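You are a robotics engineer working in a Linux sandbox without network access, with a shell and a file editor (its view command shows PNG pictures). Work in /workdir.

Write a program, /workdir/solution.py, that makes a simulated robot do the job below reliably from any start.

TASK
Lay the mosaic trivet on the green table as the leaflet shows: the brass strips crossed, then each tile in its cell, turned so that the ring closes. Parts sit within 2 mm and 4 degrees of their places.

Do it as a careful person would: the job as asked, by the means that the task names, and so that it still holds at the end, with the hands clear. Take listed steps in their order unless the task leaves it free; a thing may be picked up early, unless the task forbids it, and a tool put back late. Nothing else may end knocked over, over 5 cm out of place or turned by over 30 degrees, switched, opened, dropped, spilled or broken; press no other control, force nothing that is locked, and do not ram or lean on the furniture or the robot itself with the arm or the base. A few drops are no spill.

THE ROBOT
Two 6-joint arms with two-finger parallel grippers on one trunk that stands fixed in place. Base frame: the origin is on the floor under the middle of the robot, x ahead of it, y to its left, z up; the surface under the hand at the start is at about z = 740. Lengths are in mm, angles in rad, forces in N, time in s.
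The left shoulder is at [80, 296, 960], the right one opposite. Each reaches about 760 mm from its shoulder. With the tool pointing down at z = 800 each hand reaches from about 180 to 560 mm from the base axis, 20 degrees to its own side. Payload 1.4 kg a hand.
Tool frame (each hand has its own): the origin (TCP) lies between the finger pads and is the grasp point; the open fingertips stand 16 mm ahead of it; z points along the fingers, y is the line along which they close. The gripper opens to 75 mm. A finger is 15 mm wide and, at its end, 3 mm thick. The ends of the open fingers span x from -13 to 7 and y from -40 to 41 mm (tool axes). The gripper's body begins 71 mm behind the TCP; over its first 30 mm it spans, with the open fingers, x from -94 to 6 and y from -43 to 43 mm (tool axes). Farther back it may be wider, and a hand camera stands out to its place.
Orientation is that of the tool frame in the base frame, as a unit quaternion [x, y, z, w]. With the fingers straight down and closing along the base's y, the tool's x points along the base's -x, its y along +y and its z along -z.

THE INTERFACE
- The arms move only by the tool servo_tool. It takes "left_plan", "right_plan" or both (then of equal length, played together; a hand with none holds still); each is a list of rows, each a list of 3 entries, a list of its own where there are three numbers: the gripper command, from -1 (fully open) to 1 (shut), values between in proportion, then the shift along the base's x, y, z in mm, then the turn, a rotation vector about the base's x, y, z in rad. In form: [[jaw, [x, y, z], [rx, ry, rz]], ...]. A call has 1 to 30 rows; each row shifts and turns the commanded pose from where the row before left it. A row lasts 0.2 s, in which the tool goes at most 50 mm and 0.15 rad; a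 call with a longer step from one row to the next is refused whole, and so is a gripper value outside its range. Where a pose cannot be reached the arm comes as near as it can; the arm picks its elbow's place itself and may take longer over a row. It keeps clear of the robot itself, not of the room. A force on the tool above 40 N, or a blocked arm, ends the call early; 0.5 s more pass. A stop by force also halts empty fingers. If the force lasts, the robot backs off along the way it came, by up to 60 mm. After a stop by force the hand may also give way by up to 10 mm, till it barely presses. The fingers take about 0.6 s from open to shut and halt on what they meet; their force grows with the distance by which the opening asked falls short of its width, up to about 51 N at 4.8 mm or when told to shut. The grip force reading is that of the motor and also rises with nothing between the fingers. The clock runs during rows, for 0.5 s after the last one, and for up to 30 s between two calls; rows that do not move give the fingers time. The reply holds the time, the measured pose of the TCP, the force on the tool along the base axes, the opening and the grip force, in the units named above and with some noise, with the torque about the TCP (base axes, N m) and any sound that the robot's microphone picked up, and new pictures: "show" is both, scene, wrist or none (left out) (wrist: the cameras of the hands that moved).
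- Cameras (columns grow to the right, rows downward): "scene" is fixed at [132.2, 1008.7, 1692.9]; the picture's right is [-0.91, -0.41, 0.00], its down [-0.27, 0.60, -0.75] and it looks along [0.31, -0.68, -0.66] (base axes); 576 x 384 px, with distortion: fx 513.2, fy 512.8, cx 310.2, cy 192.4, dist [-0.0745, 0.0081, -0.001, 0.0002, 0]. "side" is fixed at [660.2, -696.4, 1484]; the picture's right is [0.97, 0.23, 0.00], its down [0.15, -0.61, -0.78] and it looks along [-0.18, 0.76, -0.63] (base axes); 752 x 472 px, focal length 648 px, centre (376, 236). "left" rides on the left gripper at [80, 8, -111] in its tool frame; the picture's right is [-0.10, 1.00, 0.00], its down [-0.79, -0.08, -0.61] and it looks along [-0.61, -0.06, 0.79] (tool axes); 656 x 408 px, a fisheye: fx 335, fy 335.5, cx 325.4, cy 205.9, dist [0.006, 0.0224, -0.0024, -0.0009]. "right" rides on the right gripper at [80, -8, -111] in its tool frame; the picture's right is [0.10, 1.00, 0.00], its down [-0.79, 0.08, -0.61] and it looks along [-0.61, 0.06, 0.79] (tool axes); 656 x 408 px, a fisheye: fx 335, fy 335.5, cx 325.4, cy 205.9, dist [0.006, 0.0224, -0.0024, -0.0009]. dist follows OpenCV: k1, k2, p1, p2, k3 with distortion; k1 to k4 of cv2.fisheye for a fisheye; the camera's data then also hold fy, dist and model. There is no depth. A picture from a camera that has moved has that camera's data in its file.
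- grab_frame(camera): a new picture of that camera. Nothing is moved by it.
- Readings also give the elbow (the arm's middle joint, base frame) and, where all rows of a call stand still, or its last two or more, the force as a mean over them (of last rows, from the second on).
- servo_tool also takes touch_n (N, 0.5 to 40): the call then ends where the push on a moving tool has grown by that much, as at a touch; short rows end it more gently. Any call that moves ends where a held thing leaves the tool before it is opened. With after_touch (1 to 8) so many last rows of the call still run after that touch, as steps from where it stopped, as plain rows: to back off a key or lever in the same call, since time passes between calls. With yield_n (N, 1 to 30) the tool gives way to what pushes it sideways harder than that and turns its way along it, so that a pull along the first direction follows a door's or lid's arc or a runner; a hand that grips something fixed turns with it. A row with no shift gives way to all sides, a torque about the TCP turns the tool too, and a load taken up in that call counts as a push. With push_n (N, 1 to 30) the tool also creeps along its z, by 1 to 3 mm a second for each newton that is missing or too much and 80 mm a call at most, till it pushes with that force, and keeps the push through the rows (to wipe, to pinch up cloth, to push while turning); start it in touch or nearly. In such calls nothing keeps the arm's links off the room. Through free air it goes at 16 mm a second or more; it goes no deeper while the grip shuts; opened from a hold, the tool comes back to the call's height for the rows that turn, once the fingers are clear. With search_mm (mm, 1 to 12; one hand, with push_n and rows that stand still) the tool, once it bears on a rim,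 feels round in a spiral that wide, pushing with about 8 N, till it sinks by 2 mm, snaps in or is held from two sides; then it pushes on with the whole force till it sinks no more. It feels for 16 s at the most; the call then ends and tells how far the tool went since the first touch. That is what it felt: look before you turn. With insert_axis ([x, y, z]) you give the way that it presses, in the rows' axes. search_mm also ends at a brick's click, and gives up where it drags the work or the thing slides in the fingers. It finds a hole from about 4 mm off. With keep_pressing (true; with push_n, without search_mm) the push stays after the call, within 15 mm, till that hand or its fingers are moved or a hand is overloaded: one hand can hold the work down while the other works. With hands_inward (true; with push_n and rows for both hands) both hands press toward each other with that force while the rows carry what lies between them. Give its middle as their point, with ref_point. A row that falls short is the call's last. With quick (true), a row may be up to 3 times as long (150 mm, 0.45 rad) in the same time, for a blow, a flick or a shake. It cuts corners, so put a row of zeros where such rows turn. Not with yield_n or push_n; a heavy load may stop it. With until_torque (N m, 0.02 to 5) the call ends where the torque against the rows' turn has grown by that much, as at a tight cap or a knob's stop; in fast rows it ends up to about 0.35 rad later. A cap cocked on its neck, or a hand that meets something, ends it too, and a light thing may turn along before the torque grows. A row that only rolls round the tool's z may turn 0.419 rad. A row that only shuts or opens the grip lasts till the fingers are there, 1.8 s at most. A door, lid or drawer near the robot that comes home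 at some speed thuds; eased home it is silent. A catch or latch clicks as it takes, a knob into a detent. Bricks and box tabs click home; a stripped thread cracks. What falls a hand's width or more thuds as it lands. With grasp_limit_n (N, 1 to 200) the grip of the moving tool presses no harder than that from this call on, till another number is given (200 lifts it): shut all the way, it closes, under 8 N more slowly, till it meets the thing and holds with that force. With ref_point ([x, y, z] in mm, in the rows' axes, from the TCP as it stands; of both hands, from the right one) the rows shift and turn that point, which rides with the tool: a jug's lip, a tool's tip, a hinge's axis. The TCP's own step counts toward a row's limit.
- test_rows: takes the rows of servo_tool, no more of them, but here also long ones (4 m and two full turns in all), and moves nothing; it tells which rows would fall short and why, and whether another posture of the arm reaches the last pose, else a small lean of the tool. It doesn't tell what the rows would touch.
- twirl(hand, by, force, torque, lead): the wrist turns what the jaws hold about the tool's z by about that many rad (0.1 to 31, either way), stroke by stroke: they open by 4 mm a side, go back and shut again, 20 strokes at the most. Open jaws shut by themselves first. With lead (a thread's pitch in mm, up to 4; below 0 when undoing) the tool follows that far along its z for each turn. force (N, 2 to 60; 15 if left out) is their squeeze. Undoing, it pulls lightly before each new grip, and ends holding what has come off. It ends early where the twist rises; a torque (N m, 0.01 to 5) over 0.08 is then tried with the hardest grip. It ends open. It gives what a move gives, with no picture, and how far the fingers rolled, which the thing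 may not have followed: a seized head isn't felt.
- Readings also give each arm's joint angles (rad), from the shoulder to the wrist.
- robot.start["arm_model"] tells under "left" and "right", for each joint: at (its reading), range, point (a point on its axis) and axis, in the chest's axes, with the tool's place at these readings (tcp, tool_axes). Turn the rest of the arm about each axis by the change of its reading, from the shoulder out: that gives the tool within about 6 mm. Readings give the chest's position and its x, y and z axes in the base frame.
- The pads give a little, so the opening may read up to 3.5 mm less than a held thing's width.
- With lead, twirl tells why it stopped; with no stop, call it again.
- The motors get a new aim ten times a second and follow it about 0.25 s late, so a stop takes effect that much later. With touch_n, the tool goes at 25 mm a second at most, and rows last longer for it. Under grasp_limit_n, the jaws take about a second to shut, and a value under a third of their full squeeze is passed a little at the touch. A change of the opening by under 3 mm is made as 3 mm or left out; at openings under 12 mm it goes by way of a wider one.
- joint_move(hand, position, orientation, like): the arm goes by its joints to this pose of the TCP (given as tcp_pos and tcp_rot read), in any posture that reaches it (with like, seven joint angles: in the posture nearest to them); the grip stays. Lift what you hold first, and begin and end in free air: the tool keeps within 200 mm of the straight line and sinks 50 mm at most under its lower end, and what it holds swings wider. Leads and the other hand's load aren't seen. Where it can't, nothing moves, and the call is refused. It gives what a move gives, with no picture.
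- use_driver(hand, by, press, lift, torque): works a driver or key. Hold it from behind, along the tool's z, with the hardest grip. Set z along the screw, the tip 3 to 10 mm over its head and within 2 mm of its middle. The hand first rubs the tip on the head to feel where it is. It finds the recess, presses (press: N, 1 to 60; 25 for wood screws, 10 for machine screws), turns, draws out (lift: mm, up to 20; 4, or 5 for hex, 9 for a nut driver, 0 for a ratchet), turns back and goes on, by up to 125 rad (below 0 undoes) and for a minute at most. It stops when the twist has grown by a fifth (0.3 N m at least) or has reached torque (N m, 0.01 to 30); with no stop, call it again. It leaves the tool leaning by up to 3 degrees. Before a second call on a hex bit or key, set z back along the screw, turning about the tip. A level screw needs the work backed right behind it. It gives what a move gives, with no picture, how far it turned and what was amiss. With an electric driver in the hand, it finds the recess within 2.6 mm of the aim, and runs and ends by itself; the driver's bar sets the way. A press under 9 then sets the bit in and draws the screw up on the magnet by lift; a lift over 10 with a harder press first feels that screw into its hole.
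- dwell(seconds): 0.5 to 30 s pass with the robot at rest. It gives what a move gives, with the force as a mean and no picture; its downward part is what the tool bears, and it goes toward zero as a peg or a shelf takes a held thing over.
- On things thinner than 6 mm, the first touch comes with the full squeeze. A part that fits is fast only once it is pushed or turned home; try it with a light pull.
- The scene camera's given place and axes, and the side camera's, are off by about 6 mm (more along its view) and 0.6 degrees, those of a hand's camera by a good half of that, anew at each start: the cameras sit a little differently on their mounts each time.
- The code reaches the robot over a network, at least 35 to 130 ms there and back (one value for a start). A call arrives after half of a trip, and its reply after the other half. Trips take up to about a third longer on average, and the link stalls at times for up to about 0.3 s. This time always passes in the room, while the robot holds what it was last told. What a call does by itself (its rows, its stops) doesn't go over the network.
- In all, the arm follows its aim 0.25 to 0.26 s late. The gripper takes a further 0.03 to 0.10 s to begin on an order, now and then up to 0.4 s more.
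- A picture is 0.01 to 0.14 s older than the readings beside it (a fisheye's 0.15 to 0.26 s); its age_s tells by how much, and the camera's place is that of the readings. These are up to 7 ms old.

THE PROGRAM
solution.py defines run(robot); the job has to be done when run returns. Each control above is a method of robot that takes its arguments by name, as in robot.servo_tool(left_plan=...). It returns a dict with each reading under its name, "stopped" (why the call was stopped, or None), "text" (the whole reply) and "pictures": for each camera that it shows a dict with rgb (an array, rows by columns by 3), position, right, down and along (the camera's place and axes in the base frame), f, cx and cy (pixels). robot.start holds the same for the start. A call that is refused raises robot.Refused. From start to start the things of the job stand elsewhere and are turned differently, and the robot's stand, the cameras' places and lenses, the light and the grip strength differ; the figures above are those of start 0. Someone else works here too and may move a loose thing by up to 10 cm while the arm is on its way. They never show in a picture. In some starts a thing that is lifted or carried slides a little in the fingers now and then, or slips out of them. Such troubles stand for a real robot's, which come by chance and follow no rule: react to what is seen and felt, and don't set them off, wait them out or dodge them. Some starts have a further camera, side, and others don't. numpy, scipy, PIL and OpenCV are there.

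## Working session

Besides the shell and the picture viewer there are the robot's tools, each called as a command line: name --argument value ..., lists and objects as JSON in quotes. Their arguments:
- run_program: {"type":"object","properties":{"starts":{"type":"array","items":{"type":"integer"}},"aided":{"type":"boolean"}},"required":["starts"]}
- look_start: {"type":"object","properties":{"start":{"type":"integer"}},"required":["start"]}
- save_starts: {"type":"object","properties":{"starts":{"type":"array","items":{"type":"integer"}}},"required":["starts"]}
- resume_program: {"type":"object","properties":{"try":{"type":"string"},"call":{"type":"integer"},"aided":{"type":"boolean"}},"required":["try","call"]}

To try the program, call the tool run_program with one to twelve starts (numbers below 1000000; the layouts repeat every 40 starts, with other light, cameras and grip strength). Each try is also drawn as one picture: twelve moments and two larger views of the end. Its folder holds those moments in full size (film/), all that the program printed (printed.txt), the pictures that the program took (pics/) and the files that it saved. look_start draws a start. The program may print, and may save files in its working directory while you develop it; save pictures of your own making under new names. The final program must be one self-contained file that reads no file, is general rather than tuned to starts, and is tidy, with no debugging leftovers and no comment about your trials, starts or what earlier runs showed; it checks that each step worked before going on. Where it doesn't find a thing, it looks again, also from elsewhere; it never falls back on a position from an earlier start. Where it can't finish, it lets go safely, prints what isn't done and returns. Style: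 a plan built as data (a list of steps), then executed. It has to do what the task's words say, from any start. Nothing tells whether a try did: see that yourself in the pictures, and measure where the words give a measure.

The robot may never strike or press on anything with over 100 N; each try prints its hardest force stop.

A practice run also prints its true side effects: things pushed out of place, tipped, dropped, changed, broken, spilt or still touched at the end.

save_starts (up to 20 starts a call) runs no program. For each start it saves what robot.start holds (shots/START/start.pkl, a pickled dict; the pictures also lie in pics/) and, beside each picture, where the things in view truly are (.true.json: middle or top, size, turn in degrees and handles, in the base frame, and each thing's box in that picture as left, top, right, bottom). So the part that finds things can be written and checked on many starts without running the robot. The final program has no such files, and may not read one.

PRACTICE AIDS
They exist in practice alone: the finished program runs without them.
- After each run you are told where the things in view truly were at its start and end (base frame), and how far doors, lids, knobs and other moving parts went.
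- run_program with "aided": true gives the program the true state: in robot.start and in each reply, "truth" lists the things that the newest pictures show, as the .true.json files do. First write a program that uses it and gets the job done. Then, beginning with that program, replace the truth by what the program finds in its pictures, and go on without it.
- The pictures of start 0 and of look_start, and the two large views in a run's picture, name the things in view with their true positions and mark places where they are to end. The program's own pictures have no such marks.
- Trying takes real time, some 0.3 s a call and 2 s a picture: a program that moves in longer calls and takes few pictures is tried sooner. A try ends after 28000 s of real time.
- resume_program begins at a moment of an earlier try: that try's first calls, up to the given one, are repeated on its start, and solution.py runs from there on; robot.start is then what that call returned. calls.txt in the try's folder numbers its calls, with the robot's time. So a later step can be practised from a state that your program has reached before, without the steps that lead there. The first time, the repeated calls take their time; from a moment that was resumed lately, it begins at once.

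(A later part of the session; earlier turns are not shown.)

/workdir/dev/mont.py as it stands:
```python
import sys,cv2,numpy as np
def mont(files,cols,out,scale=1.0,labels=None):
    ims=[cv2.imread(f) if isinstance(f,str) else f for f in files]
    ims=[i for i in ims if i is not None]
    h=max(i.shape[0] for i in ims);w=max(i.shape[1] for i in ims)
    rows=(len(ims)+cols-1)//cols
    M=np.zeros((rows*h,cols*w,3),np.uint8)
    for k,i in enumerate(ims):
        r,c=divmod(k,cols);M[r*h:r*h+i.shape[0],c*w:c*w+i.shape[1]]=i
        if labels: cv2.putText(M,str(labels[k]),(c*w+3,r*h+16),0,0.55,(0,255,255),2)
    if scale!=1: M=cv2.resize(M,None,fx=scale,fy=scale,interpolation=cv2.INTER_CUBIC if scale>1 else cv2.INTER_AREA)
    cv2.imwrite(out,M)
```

View /workdir/view/a.png

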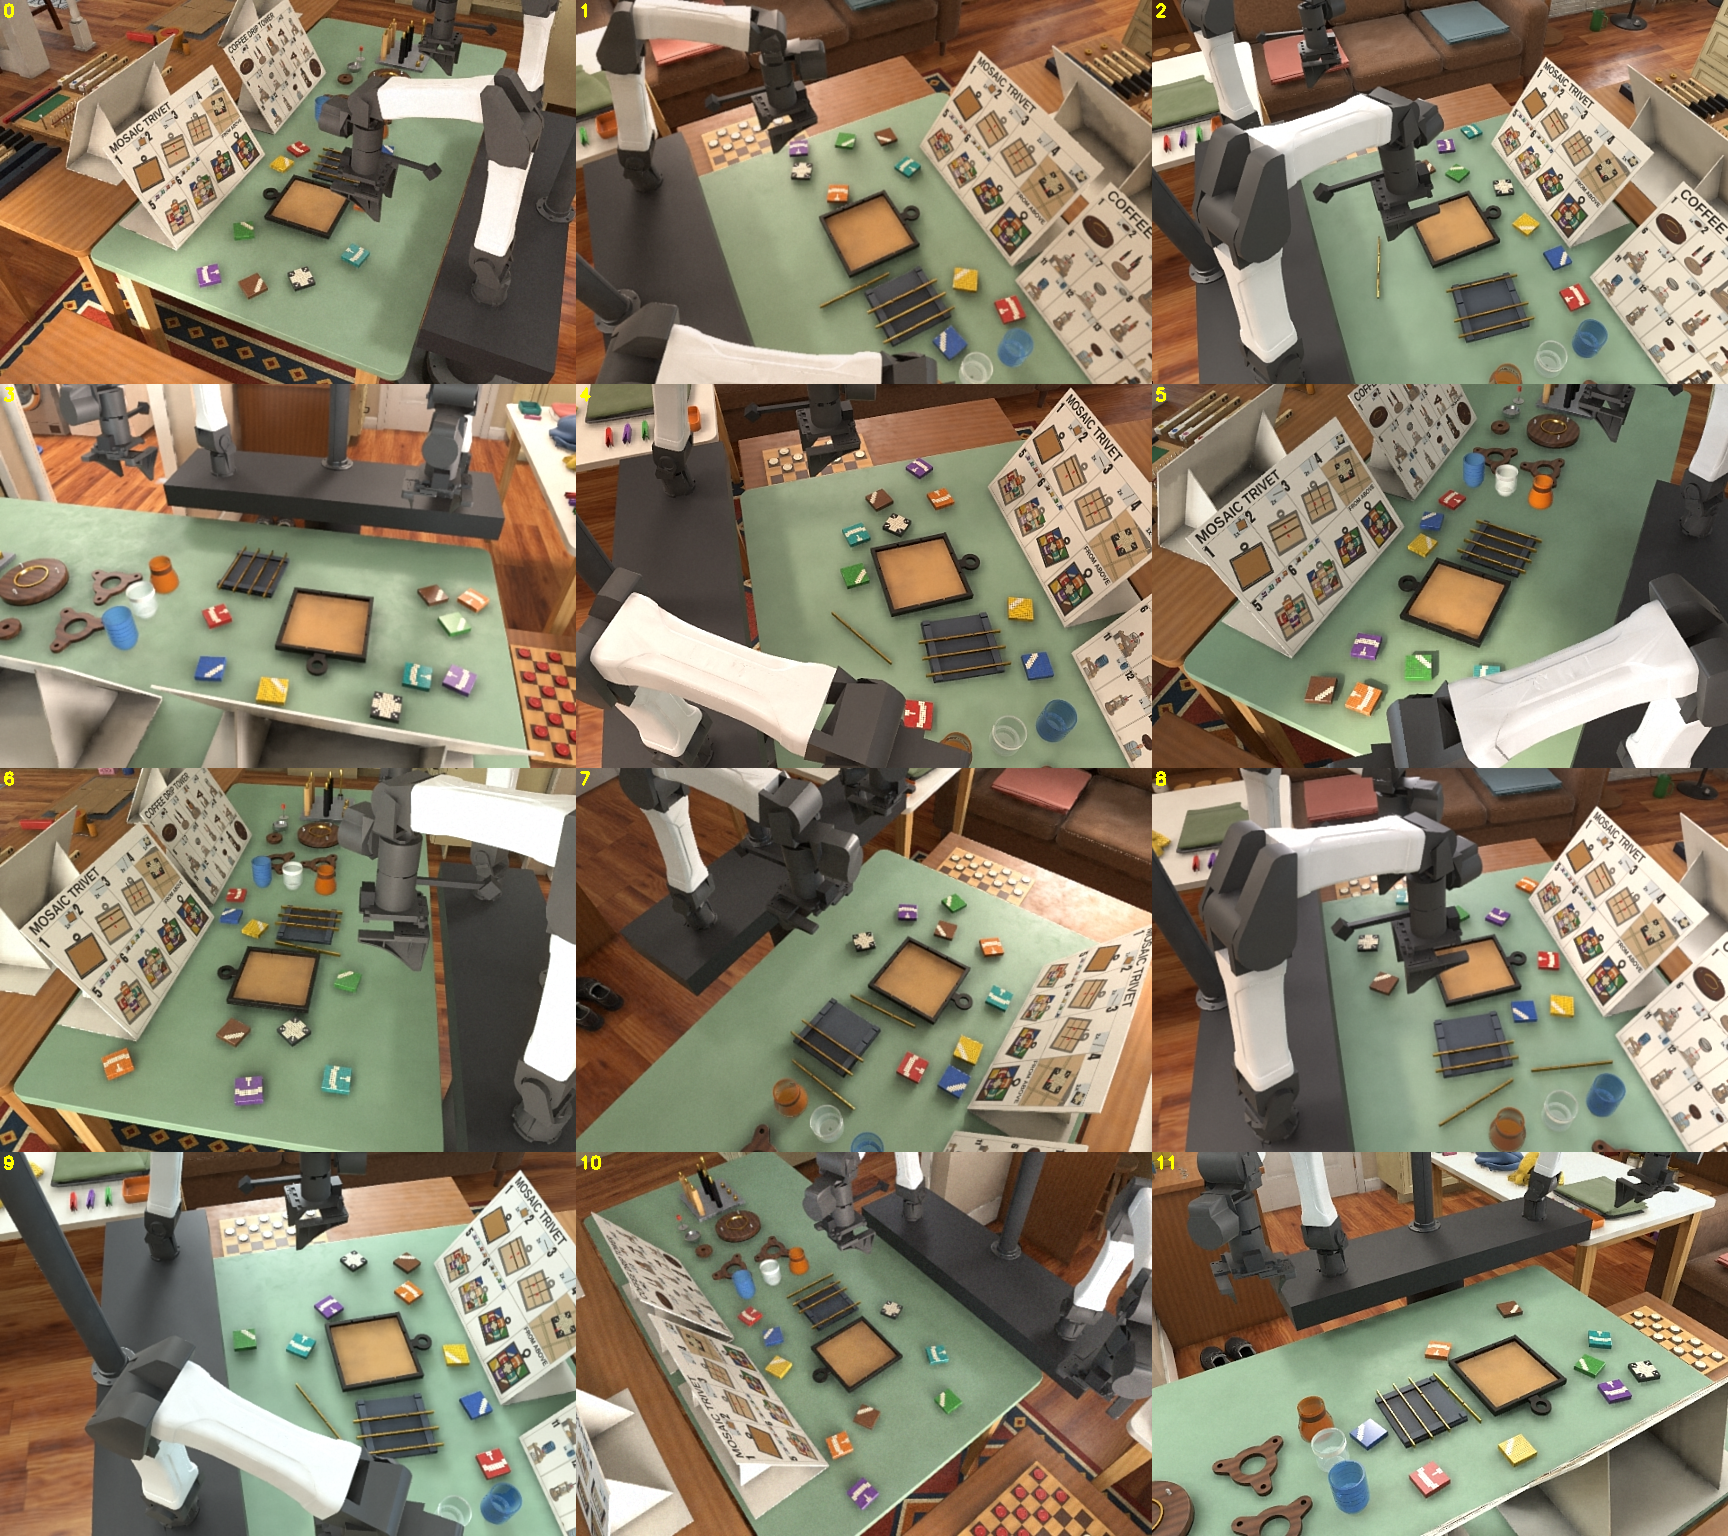

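View /workdir/view/b.png

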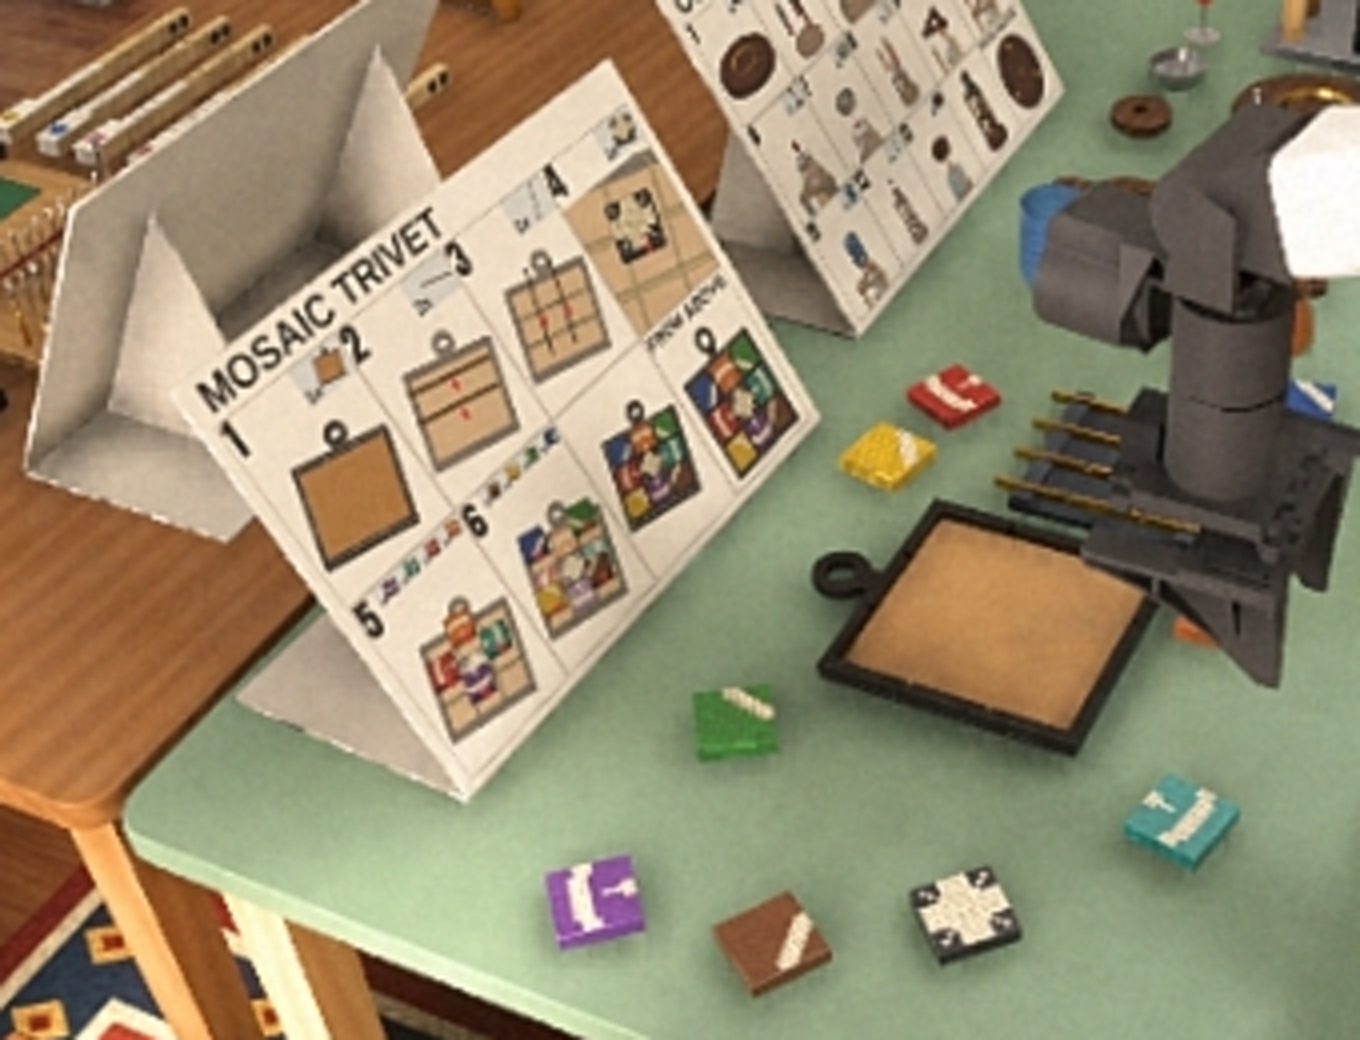

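View /workdir/view/c.png

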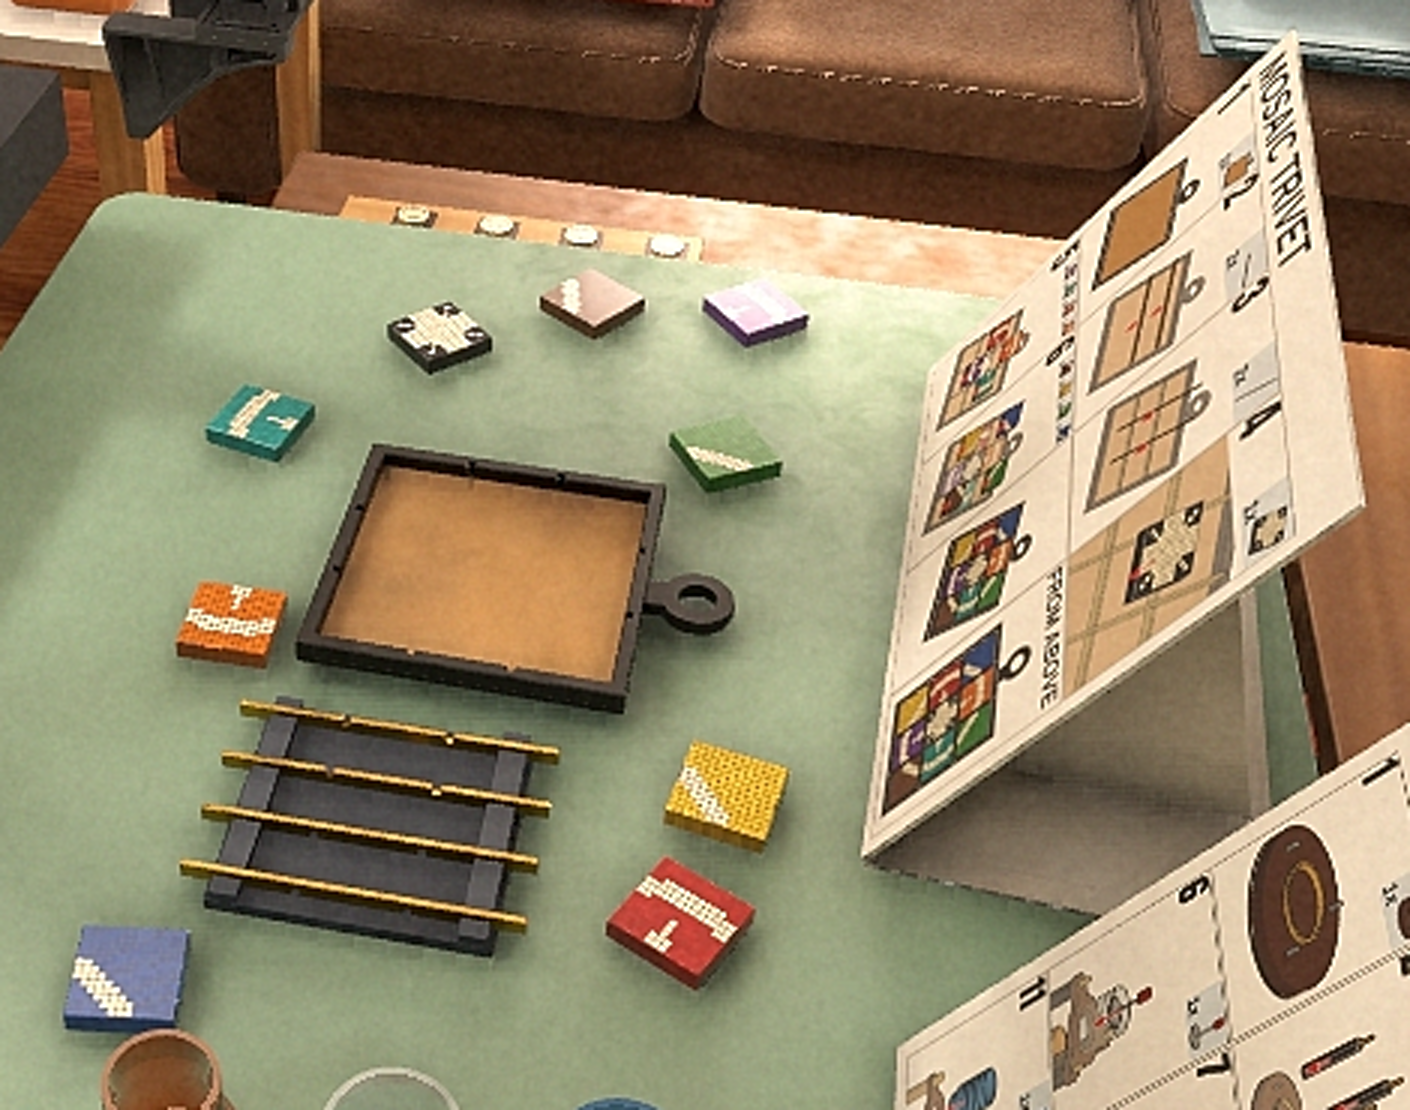

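```bash
cd /workdir; cat > dev/truth.py <<'E'
import json,glob,os
def things(s):
    T={}
    for f in glob.glob(f'/workdir/shots/{s}/pics/000_*.true.json'):
        for t in json.load(open(f))['things']:
            T[(t['name'],tuple(t['centre']))]=t
    return list(T.values())
E
python3 -c "
import sys;sys.path.insert(0,'dev')
from truth import *
for s in range(30):
    T=things(s)
    if not T: continue
    print('start',s,len(T))
    for t in T:
        if 'strip' in t['name'] or 'frame' in t['name']: print('  ',t['name'][:6],t['centre'],t['size'],t['yaw'],t['tilt'],t['foot_top_z'])
" | cut -c1-110
```

```text
start 0 16
   brass  [508.0, -23.0, 753.0] [167.0, 3.0, 10.0] 1.0 0 [748.0, 758.0]
   brass  [509.0, -59.0, 753.0] [167.0, 3.0, 10.0] 1.0 0 [748.0, 758.0]
   brass  [510.0, -95.0, 753.0] [167.0, 3.0, 10.0] 1.0 180 [748.0, 758.0]
   brass  [510.0, -131.0, 753.0] [167.0, 3.0, 10.0] 1.0 180 [748.0, 758.0]
   trivet [555.0, 110.0, 751.0] [178.0, 227.0, 22.0] -90.0 0 [740.0, 762.0]
start 1 16
   brass  [391.0, -109.0, 745.0] [167.0, 3.0, 10.0] -179.0 0 [740.0, 750.0]
   brass  [475.0, -172.0, 753.0] [167.0, 3.0, 10.0] 0.0 0 [748.0, 758.0]
   brass  [475.0, -208.0, 753.0] [167.0, 3.0, 10.0] 0.0 180 [748.0, 758.0]
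   brass  [475.0, -244.0, 753.0] [167.0, 3.0, 10.0] 0.0 180 [748.0, 758.0]
start 2 16
   brass  [478.0, -213.0, 753.0] [167.0, 3.0, 10.0] -10.0 0 [748.0, 758.0]
   brass  [278.0, -68.0, 745.0] [167.0, 3.0, 10.0] -108.0 0 [740.0, 750.0]
   brass  [466.0, -284.0, 753.0] [167.0, 3.0, 10.0] -10.0 180 [748.0, 758.0]
   brass  [460.0, -319.0, 753.0] [167.0, 3.0, 10.0] -10.0 180 [748.0, 758.0]
   trivet [504.0, -40.0, 751.0] [178.0, 227.0, 22.0] -90.0 0 [740.0, 762.0]
   strip  [469.0, -266.0, 747.0] [132.0, 140.0, 14.0] -100.0 0 [740.0, 754.0]
start 3 16
   brass  [346.0, -83.0, 753.0] [167.0, 3.0, 10.0] -4.0 0 [748.0, 758.0]
   brass  [343.0, -119.0, 753.0] [167.0, 3.0, 10.0] -4.0 0 [748.0, 758.0]
   brass  [341.0, -155.0, 753.0] [167.0, 3.0, 10.0] -4.0 180 [748.0, 758.0]
   brass  [338.0, -191.0, 753.0] [167.0, 3.0, 10.0] -4.0 180 [748.0, 758.0]
start 4 16
   brass  [370.0, -107.0, 745.0] [167.0, 3.0, 10.0] 122.0 0 [740.0, 750.0]
   brass  [560.0, -161.0, 753.0] [167.0, 3.0, 10.0] -6.0 0 [748.0, 758.0]
   brass  [556.0, -197.0, 753.0] [167.0, 3.0, 10.0] -6.0 180 [748.0, 758.0]
   brass  [553.0, -233.0, 753.0] [167.0, 3.0, 10.0] -6.0 180 [748.0, 758.0]
   trivet [555.0, 10.0, 751.0] [178.0, 227.0, 22.0] -90.0 0 [740.0, 762.0]
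start 6 16
   brass  [478.0, -158.0, 745.0] [167.0, 3.0, 10.0] -8.0 0 [740.0, 750.0]
   brass  [492.0, -235.0, 753.0] [167.0, 3.0, 10.0] -1.0 0 [748.0, 758.0]
   brass  [491.0, -271.0, 753.0] [167.0, 3.0, 10.0] -1.0 180 [748.0, 758.0]
   brass  [491.0, -307.0, 753.0] [167.0, 3.0, 10.0] -1.0 180 [748.0, 758.0]
start 7 16
   brass  [503.0, -210.0, 745.0] [167.0, 3.0, 10.0] -175.0 0 [740.0, 750.0]
   brass  [498.0, -419.0, 745.0] [167.0, 3.0, 10.0] -3.0 0 [740.0, 750.0]
   brass  [457.0, -334.0, 753.0] [167.0, 3.0, 10.0] -1.0 180 [748.0, 758.0]
   brass  [456.0, -370.0, 753.0] [167.0, 3.0, 10.0] -1.0 180 [748.0, 758.0]
   strip  [457.0, -316.0, 747.0] [132.0, 140.0, 14.0] -91.0 0 [740.0, 754.0]
   trivet [554.0, -90.0, 751.0] [178.0, 227.0, 22.0] -90.0 0 [740.0, 762.0]
start 8 16
   brass  [389.0, -305.0, 745.0] [167.0, 3.0, 10.0] 16.0 0 [740.0, 750.0]
   brass  [594.0, -290.0, 745.0] [167.0, 3.0, 10.0] 169.0 0 [740.0, 750.0]
   brass  [416.0, -198.0, 753.0] [167.0, 3.0, 10.0] -6.0 180 [748.0, 758.0]
   brass  [413.0, -234.0, 753.0] [167.0, 3.0, 10.0] -6.0 180 [748.0, 758.0]
   strip  [418.0, -180.0, 747.0] [132.0, 140.0, 14.0] -96.0 0 [740.0, 754.0]
   trivet [505.0, 10.0, 751.0] [178.0, 227.0, 22.0] -90.0 0 [740.0, 762.0]
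start 9 16
   brass  [333.0, -115.0, 745.0] [167.0, 3.0, 10.0] 114.0 0 [740.0, 750.0]
   brass  [479.0, -158.0, 753.0] [167.0, 3.0, 10.0] -4.0 0 [748.0, 758.0]
   brass  [476.0, -194.0, 753.0] [167.0, 3.0, 10.0] -4.0 180 [748.0, 758.0]
   brass  [474.0, -230.0, 753.0] [167.0, 3.0, 10.0] -4.0 180 [748.0, 758.0]
   trivet [505.0, 10.0, 751.0] [178.0, 227.0, 22.0] -90.0 0 [740.0, 762.0]
start 10 16
   brass  [445.0, -183.0, 753.0] [167.0, 3.0, 10.0] -2.0 0 [748.0, 758.0]
   brass  [436.0, -337.0, 745.0] [167.0, 3.0, 10.0] -1.0 0 [740.0, 750.0]
   brass  [442.0, -255.0, 753.0] [167.0, 3.0, 10.0] -2.0 180 [748.0, 758.0]
   brass  [441.0, -291.0, 753.0] [167.0, 3.0, 10.0] -2.0 180 [748.0, 758.0]
   strip  [443.0, -237.0, 747.0] [132.0, 140.0, 14.0] -92.0 0 [740.0, 754.0]
   trivet [504.0, -40.0, 751.0] [178.0, 227.0, 22.0] -90.0 0 [740.0, 762.0]
start 11 16
   brass  [480.0, -212.0, 745.0] [167.0, 3.0, 10.0] -177.0 0 [740.0, 750.0]
   brass  [475.0, -272.0, 753.0] [167.0, 3.0, 10.0] 0.0 0 [748.0, 758.0]
   brass  [475.0, -308.0, 753.0] [167.0, 3.0, 10.0] 0.0 180 [748.0, 758.0]
   brass  [475.0, -344.0, 753.0] [167.0, 3.0, 10.0] 0.0 180 [748.0, 758.0]
start 13 16
   brass  [587.0, -433.0, 745.0] [167.0, 3.0, 10.0] 178.0 0 [740.0, 750.0]
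   brass  [580.0, -402.0, 745.0] [167.0, 3.0, 10.0] 1.0 0 [740.0, 750.0]
   brass  [455.0, -333.0, 753.0] [167.0, 3.0, 10.0] 0.0 180 [748.0, 758.0]
   brass  [455.0, -369.0, 753.0] [167.0, 3.0, 10.0] 0.0 180 [748.0, 758.0]
start 14 16
   brass  [320.0, -57.0, 745.0] [167.0, 3.0, 10.0] -65.0 0 [740.0, 750.0]
   brass  [518.0, -165.0, 745.0] [167.0, 3.0, 10.0] -8.0 0 [740.0, 750.0]
   brass  [459.0, -250.0, 753.0] [167.0, 3.0, 10.0] -3.0 180 [748.0, 758.0]
   brass  [457.0, -286.0, 753.0] [167.0, 3.0, 10.0] -3.0 180 [748.0, 758.0]
start 15 16
   brass  [523.0, -222.0, 753.0] [167.0, 3.0, 10.0] 12.0 0 [748.0, 758.0]
   brass  [349.0, -49.0, 745.0] [167.0, 3.0, 10.0] 135.0 0 [740.0, 750.0]
   brass  [538.0, -292.0, 753.0] [167.0, 3.0, 10.0] 12.0 180 [748.0, 758.0]
   brass  [546.0, -327.0, 753.0] [167.0, 3.0, 10.0] 12.0 180 [748.0, 758.0]
start 17 16
   brass  [308.0, -174.0, 745.0] [167.0, 3.0, 10.0] 168.0 0 [740.0, 750.0]
   brass  [659.0, 40.0, 745.0] [167.0, 3.0, 10.0] -86.0 0 [740.0, 750.0]
   brass  [499.0, -200.0, 753.0] [167.0, 3.0, 10.0] -2.0 180 [748.0, 758.0]
   brass  [498.0, -236.0, 753.0] [167.0, 3.0, 10.0] -2.0 180 [748.0, 758.0]
   trivet [505.0, 10.0, 751.0] [178.0, 227.0, 22.0] -90.0 0 [740.0, 762.0]
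start 18 16
   brass  [302.0, -56.0, 745.0] [167.0, 3.0, 10.0] 82.0 0 [740.0, 750.0]
   brass  [492.0, -160.0, 745.0] [167.0, 3.0, 10.0] -8.0 0 [740.0, 750.0]
   brass  [400.0, -262.0, 753.0] [167.0, 3.0, 10.0] -2.0 180 [748.0, 758.0]
   brass  [399.0, -298.0, 753.0] [167.0, 3.0, 10.0] -2.0 180 [748.0, 758.0]
   strip  [401.0, -244.0, 747.0] [132.0, 140.0, 14.0] -92.0 0 [740.0, 754.0]
   trivet [504.0, -40.0, 751.0] [178.0, 227.0, 22.0] -90.0 0 [740.0, 762.0]
start 19 16
   brass  [367.0, -212.0, 752.0] [167.0, 3.0, 10.0] 175.0 5 [740.0, 765.0]
   brass  [443.0, -253.0, 753.0] [167.0, 3.0, 10.0] -3.0 0 [748.0, 758.0]
   brass  [441.0, -289.0, 753.0] [167.0, 3.0, 10.0] -3.0 180 [748.0, 758.0]
   brass  [439.0, -325.0, 753.0] [167.0, 3.0, 10.0] -3.0 180 [748.0, 758.0]
   strip  [442.0, -271.0, 747.0] [132.0, 140.0, 14.0] -93.0 0 [740.0, 754.0]
start 20 16
   brass  [371.0, -142.0, 741.0] [167.0, 3.0, 10.0] -137.0 90 [740.0, 743.0]
   brass  [428.0, -306.0, 745.0] [167.0, 3.0, 10.0] 2.0 0 [740.0, 750.0]
   brass  [488.0, -209.0, 753.0] [167.0, 3.0, 10.0] 8.0 180 [748.0, 758.0]
   brass  [493.0, -245.0, 753.0] [167.0, 3.0, 10.0] 8.0 180 [748.0, 758.0]
   trivet [505.0, 10.0, 751.0] [178.0, 227.0, 22.0] -90.0 0 [740.0, 762.0]
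start 21 16
   brass  [416.0, -172.0, 745.0] [167.0, 3.0, 10.0] -179.0 0 [740.0, 750.0]
   brass  [354.0, 0.0, 745.0] [167.0, 3.0, 10.0] 95.0 0 [740.0, 750.0]
   brass  [394.0, -288.0, 753.0] [167.0, 3.0, 10.0] 10.0 180 [748.0, 758.0]
   brass  [400.0, -324.0, 753.0] [167.0, 3.0, 10.0] 10.0 180 [748.0, 758.0]
   strip  [391.0, -271.0, 747.0] [132.0, 140.0, 14.0] -80.0 0 [740.0, 754.0]
start 22 16
   brass  [464.0, -154.0, 753.0] [167.0, 3.0, 10.0] -8.0 0 [748.0, 758.0]
   brass  [459.0, -189.0, 753.0] [167.0, 3.0, 10.0] -8.0 0 [748.0, 758.0]
   brass  [454.0, -225.0, 753.0] [167.0, 3.0, 10.0] -8.0 180 [748.0, 758.0]
   brass  [449.0, -261.0, 753.0] [167.0, 3.0, 10.0] -8.0 180 [748.0, 758.0]
   trivet [505.0, 10.0, 751.0] [178.0, 227.0, 22.0] -90.0 0 [740.0, 762.0]
start 24 16
   brass  [342.0, -145.0, 745.0] [167.0, 3.0, 10.0] 73.0 0 [740.0, 750.0]
   brass  [474.0, -253.0, 753.0] [167.0, 3.0, 10.0] -2.0 0 [748.0, 758.0]
   brass  [473.0, -289.0, 753.0] [167.0, 3.0, 10.0] -2.0 180 [748.0, 758.0]
   brass  [472.0, -325.0, 753.0] [167.0, 3.0, 10.0] -2.0 180 [748.0, 758.0]
   trivet [504.0, -90.0, 751.0] [178.0, 227.0, 22.0] -90.0 0 [740.0, 762.0]
start 26 16
   brass  [481.0, -185.0, 753.0] [167.0, 3.0, 10.0] 0.0 0 [748.0, 758.0]
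   brass  [259.0, -72.0, 745.0] [167.0, 3.0, 10.0] 74.0 0 [740.0, 750.0]
   brass  [481.0, -257.0, 753.0] [167.0, 3.0, 10.0] 0.0 180 [748.0, 758.0]
   brass  [480.0, -293.0, 753.0] [167.0, 3.0, 10.0] 0.0 180 [748.0, 758.0]
start 27 16
   brass  [494.0, -207.0, 745.0] [167.0, 3.0, 10.0] -177.0 0 [740.0, 750.0]
   brass  [424.0, -285.0, 753.0] [167.0, 3.0, 10.0] -6.0 0 [748.0, 758.0]
   brass  [420.0, -321.0, 753.0] [167.0, 3.0, 10.0] -6.0 180 [748.0, 758.0]
   brass  [416.0, -357.0, 753.0] [167.0, 3.0, 10.0] -6.0 180 [748.0, 758.0]
   strip  [422.0, -303.0, 747.0] [132.0, 140.0, 14.0] -96.0 0 [740.0, 754.0]
start 28 16
   brass  [502.0, -131.0, 753.0] [167.0, 3.0, 10.0] -15.0 0 [748.0, 758.0]
   brass  [306.0, -32.0, 745.0] [167.0, 3.0, 10.0] -64.0 0 [740.0, 750.0]
   brass  [484.0, -201.0, 753.0] [167.0, 3.0, 10.0] -15.0 180 [748.0, 758.0]
   brass  [474.0, -236.0, 753.0] [167.0, 3.0, 10.0] -15.0 180 [748.0, 758.0]
   trivet [505.0, 10.0, 751.0] [178.0, 227.0, 22.0] -90.0 0 [740.0, 762.0]
start 29 16
   brass  [423.0, -70.0, 753.0] [167.0, 3.0, 10.0] 19.0 0 [748.0, 758.0]
   brass  [435.0, -104.0, 753.0] [167.0, 3.0, 10.0] 19.0 0 [748.0, 758.0]
   brass  [447.0, -138.0, 753.0] [167.0, 3.0, 10.0] 19.0 180 [748.0, 758.0]
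   brass  [459.0, -172.0, 753.0] [167.0, 3.0, 10.0] 19.0 180 [748.0, 758.0]
   trivet [505.0, 110.0, 751.0] [178.0, 227.0, 22.0] -90.0 0 [740.0, 762.0]
```

look_start --start 7

```text
time: 0.0
left_tcp_pos: [258.0, 84.8, 1006.2]
left_tcp_rot: [0.002, 1.0, -0.006, -0.002]
left_wrist_force: [0.0, -0.6, 0.7]
left_torque: [-0.01, -0.02, 0.0]
left_width: 75.0
left_gripper_force: 0.0
left_joint angles: [0.721, 0.199, 0.0, 1.503, 1.435, 1.559, 0.719]
left_elbow: [114.0, 252.0, 1219.0]
right_tcp_pos: [320.7, -230.2, 982.3]
right_tcp_rot: [0.001, 1.0, 0.004, 0.003]
right_wrist_force: [-0.6, -0.1, 1.2]
right_torque: [0.0, 0.0, 0.01]
right_width: 75.0
right_gripper_force: 0.0
right_joint angles: [0.222, 0.147, 0.0, 1.658, 1.33, 1.562, 0.222]
right_elbow: [117.0, -287.0, 1221.2]
chest position: [-0.0, 0.1, 960.1]
chest axes: [[1.0, -0.0002, 0.0], [0.0002, 1.0, 0.0], [0.0, 0.0, 1.0]]
pictures: runs/003_start7/pics/000_scene.png, runs/003_start7/pics/000_right.png, runs/003_start7/pics/000_left.png, runs/003_start7/pics/000_side.png
```

```bash
cd /workdir; python3 -c "
import sys;sys.path.insert(0,'dev')
from mont import *
mont([f'runs/003_start7/pics/000_{c}.png' for c in ['scene','side','left','right']],2,'view/a.png')
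mont([f'shots/{i}/pics/000_scene.png' for i in range(12,30)],3,'view/b.png',labels=range(12,30),scale=0.9)
"; ls runs runs/*
```

```text
runs:
003_start7

runs/003_start7:
pics
```

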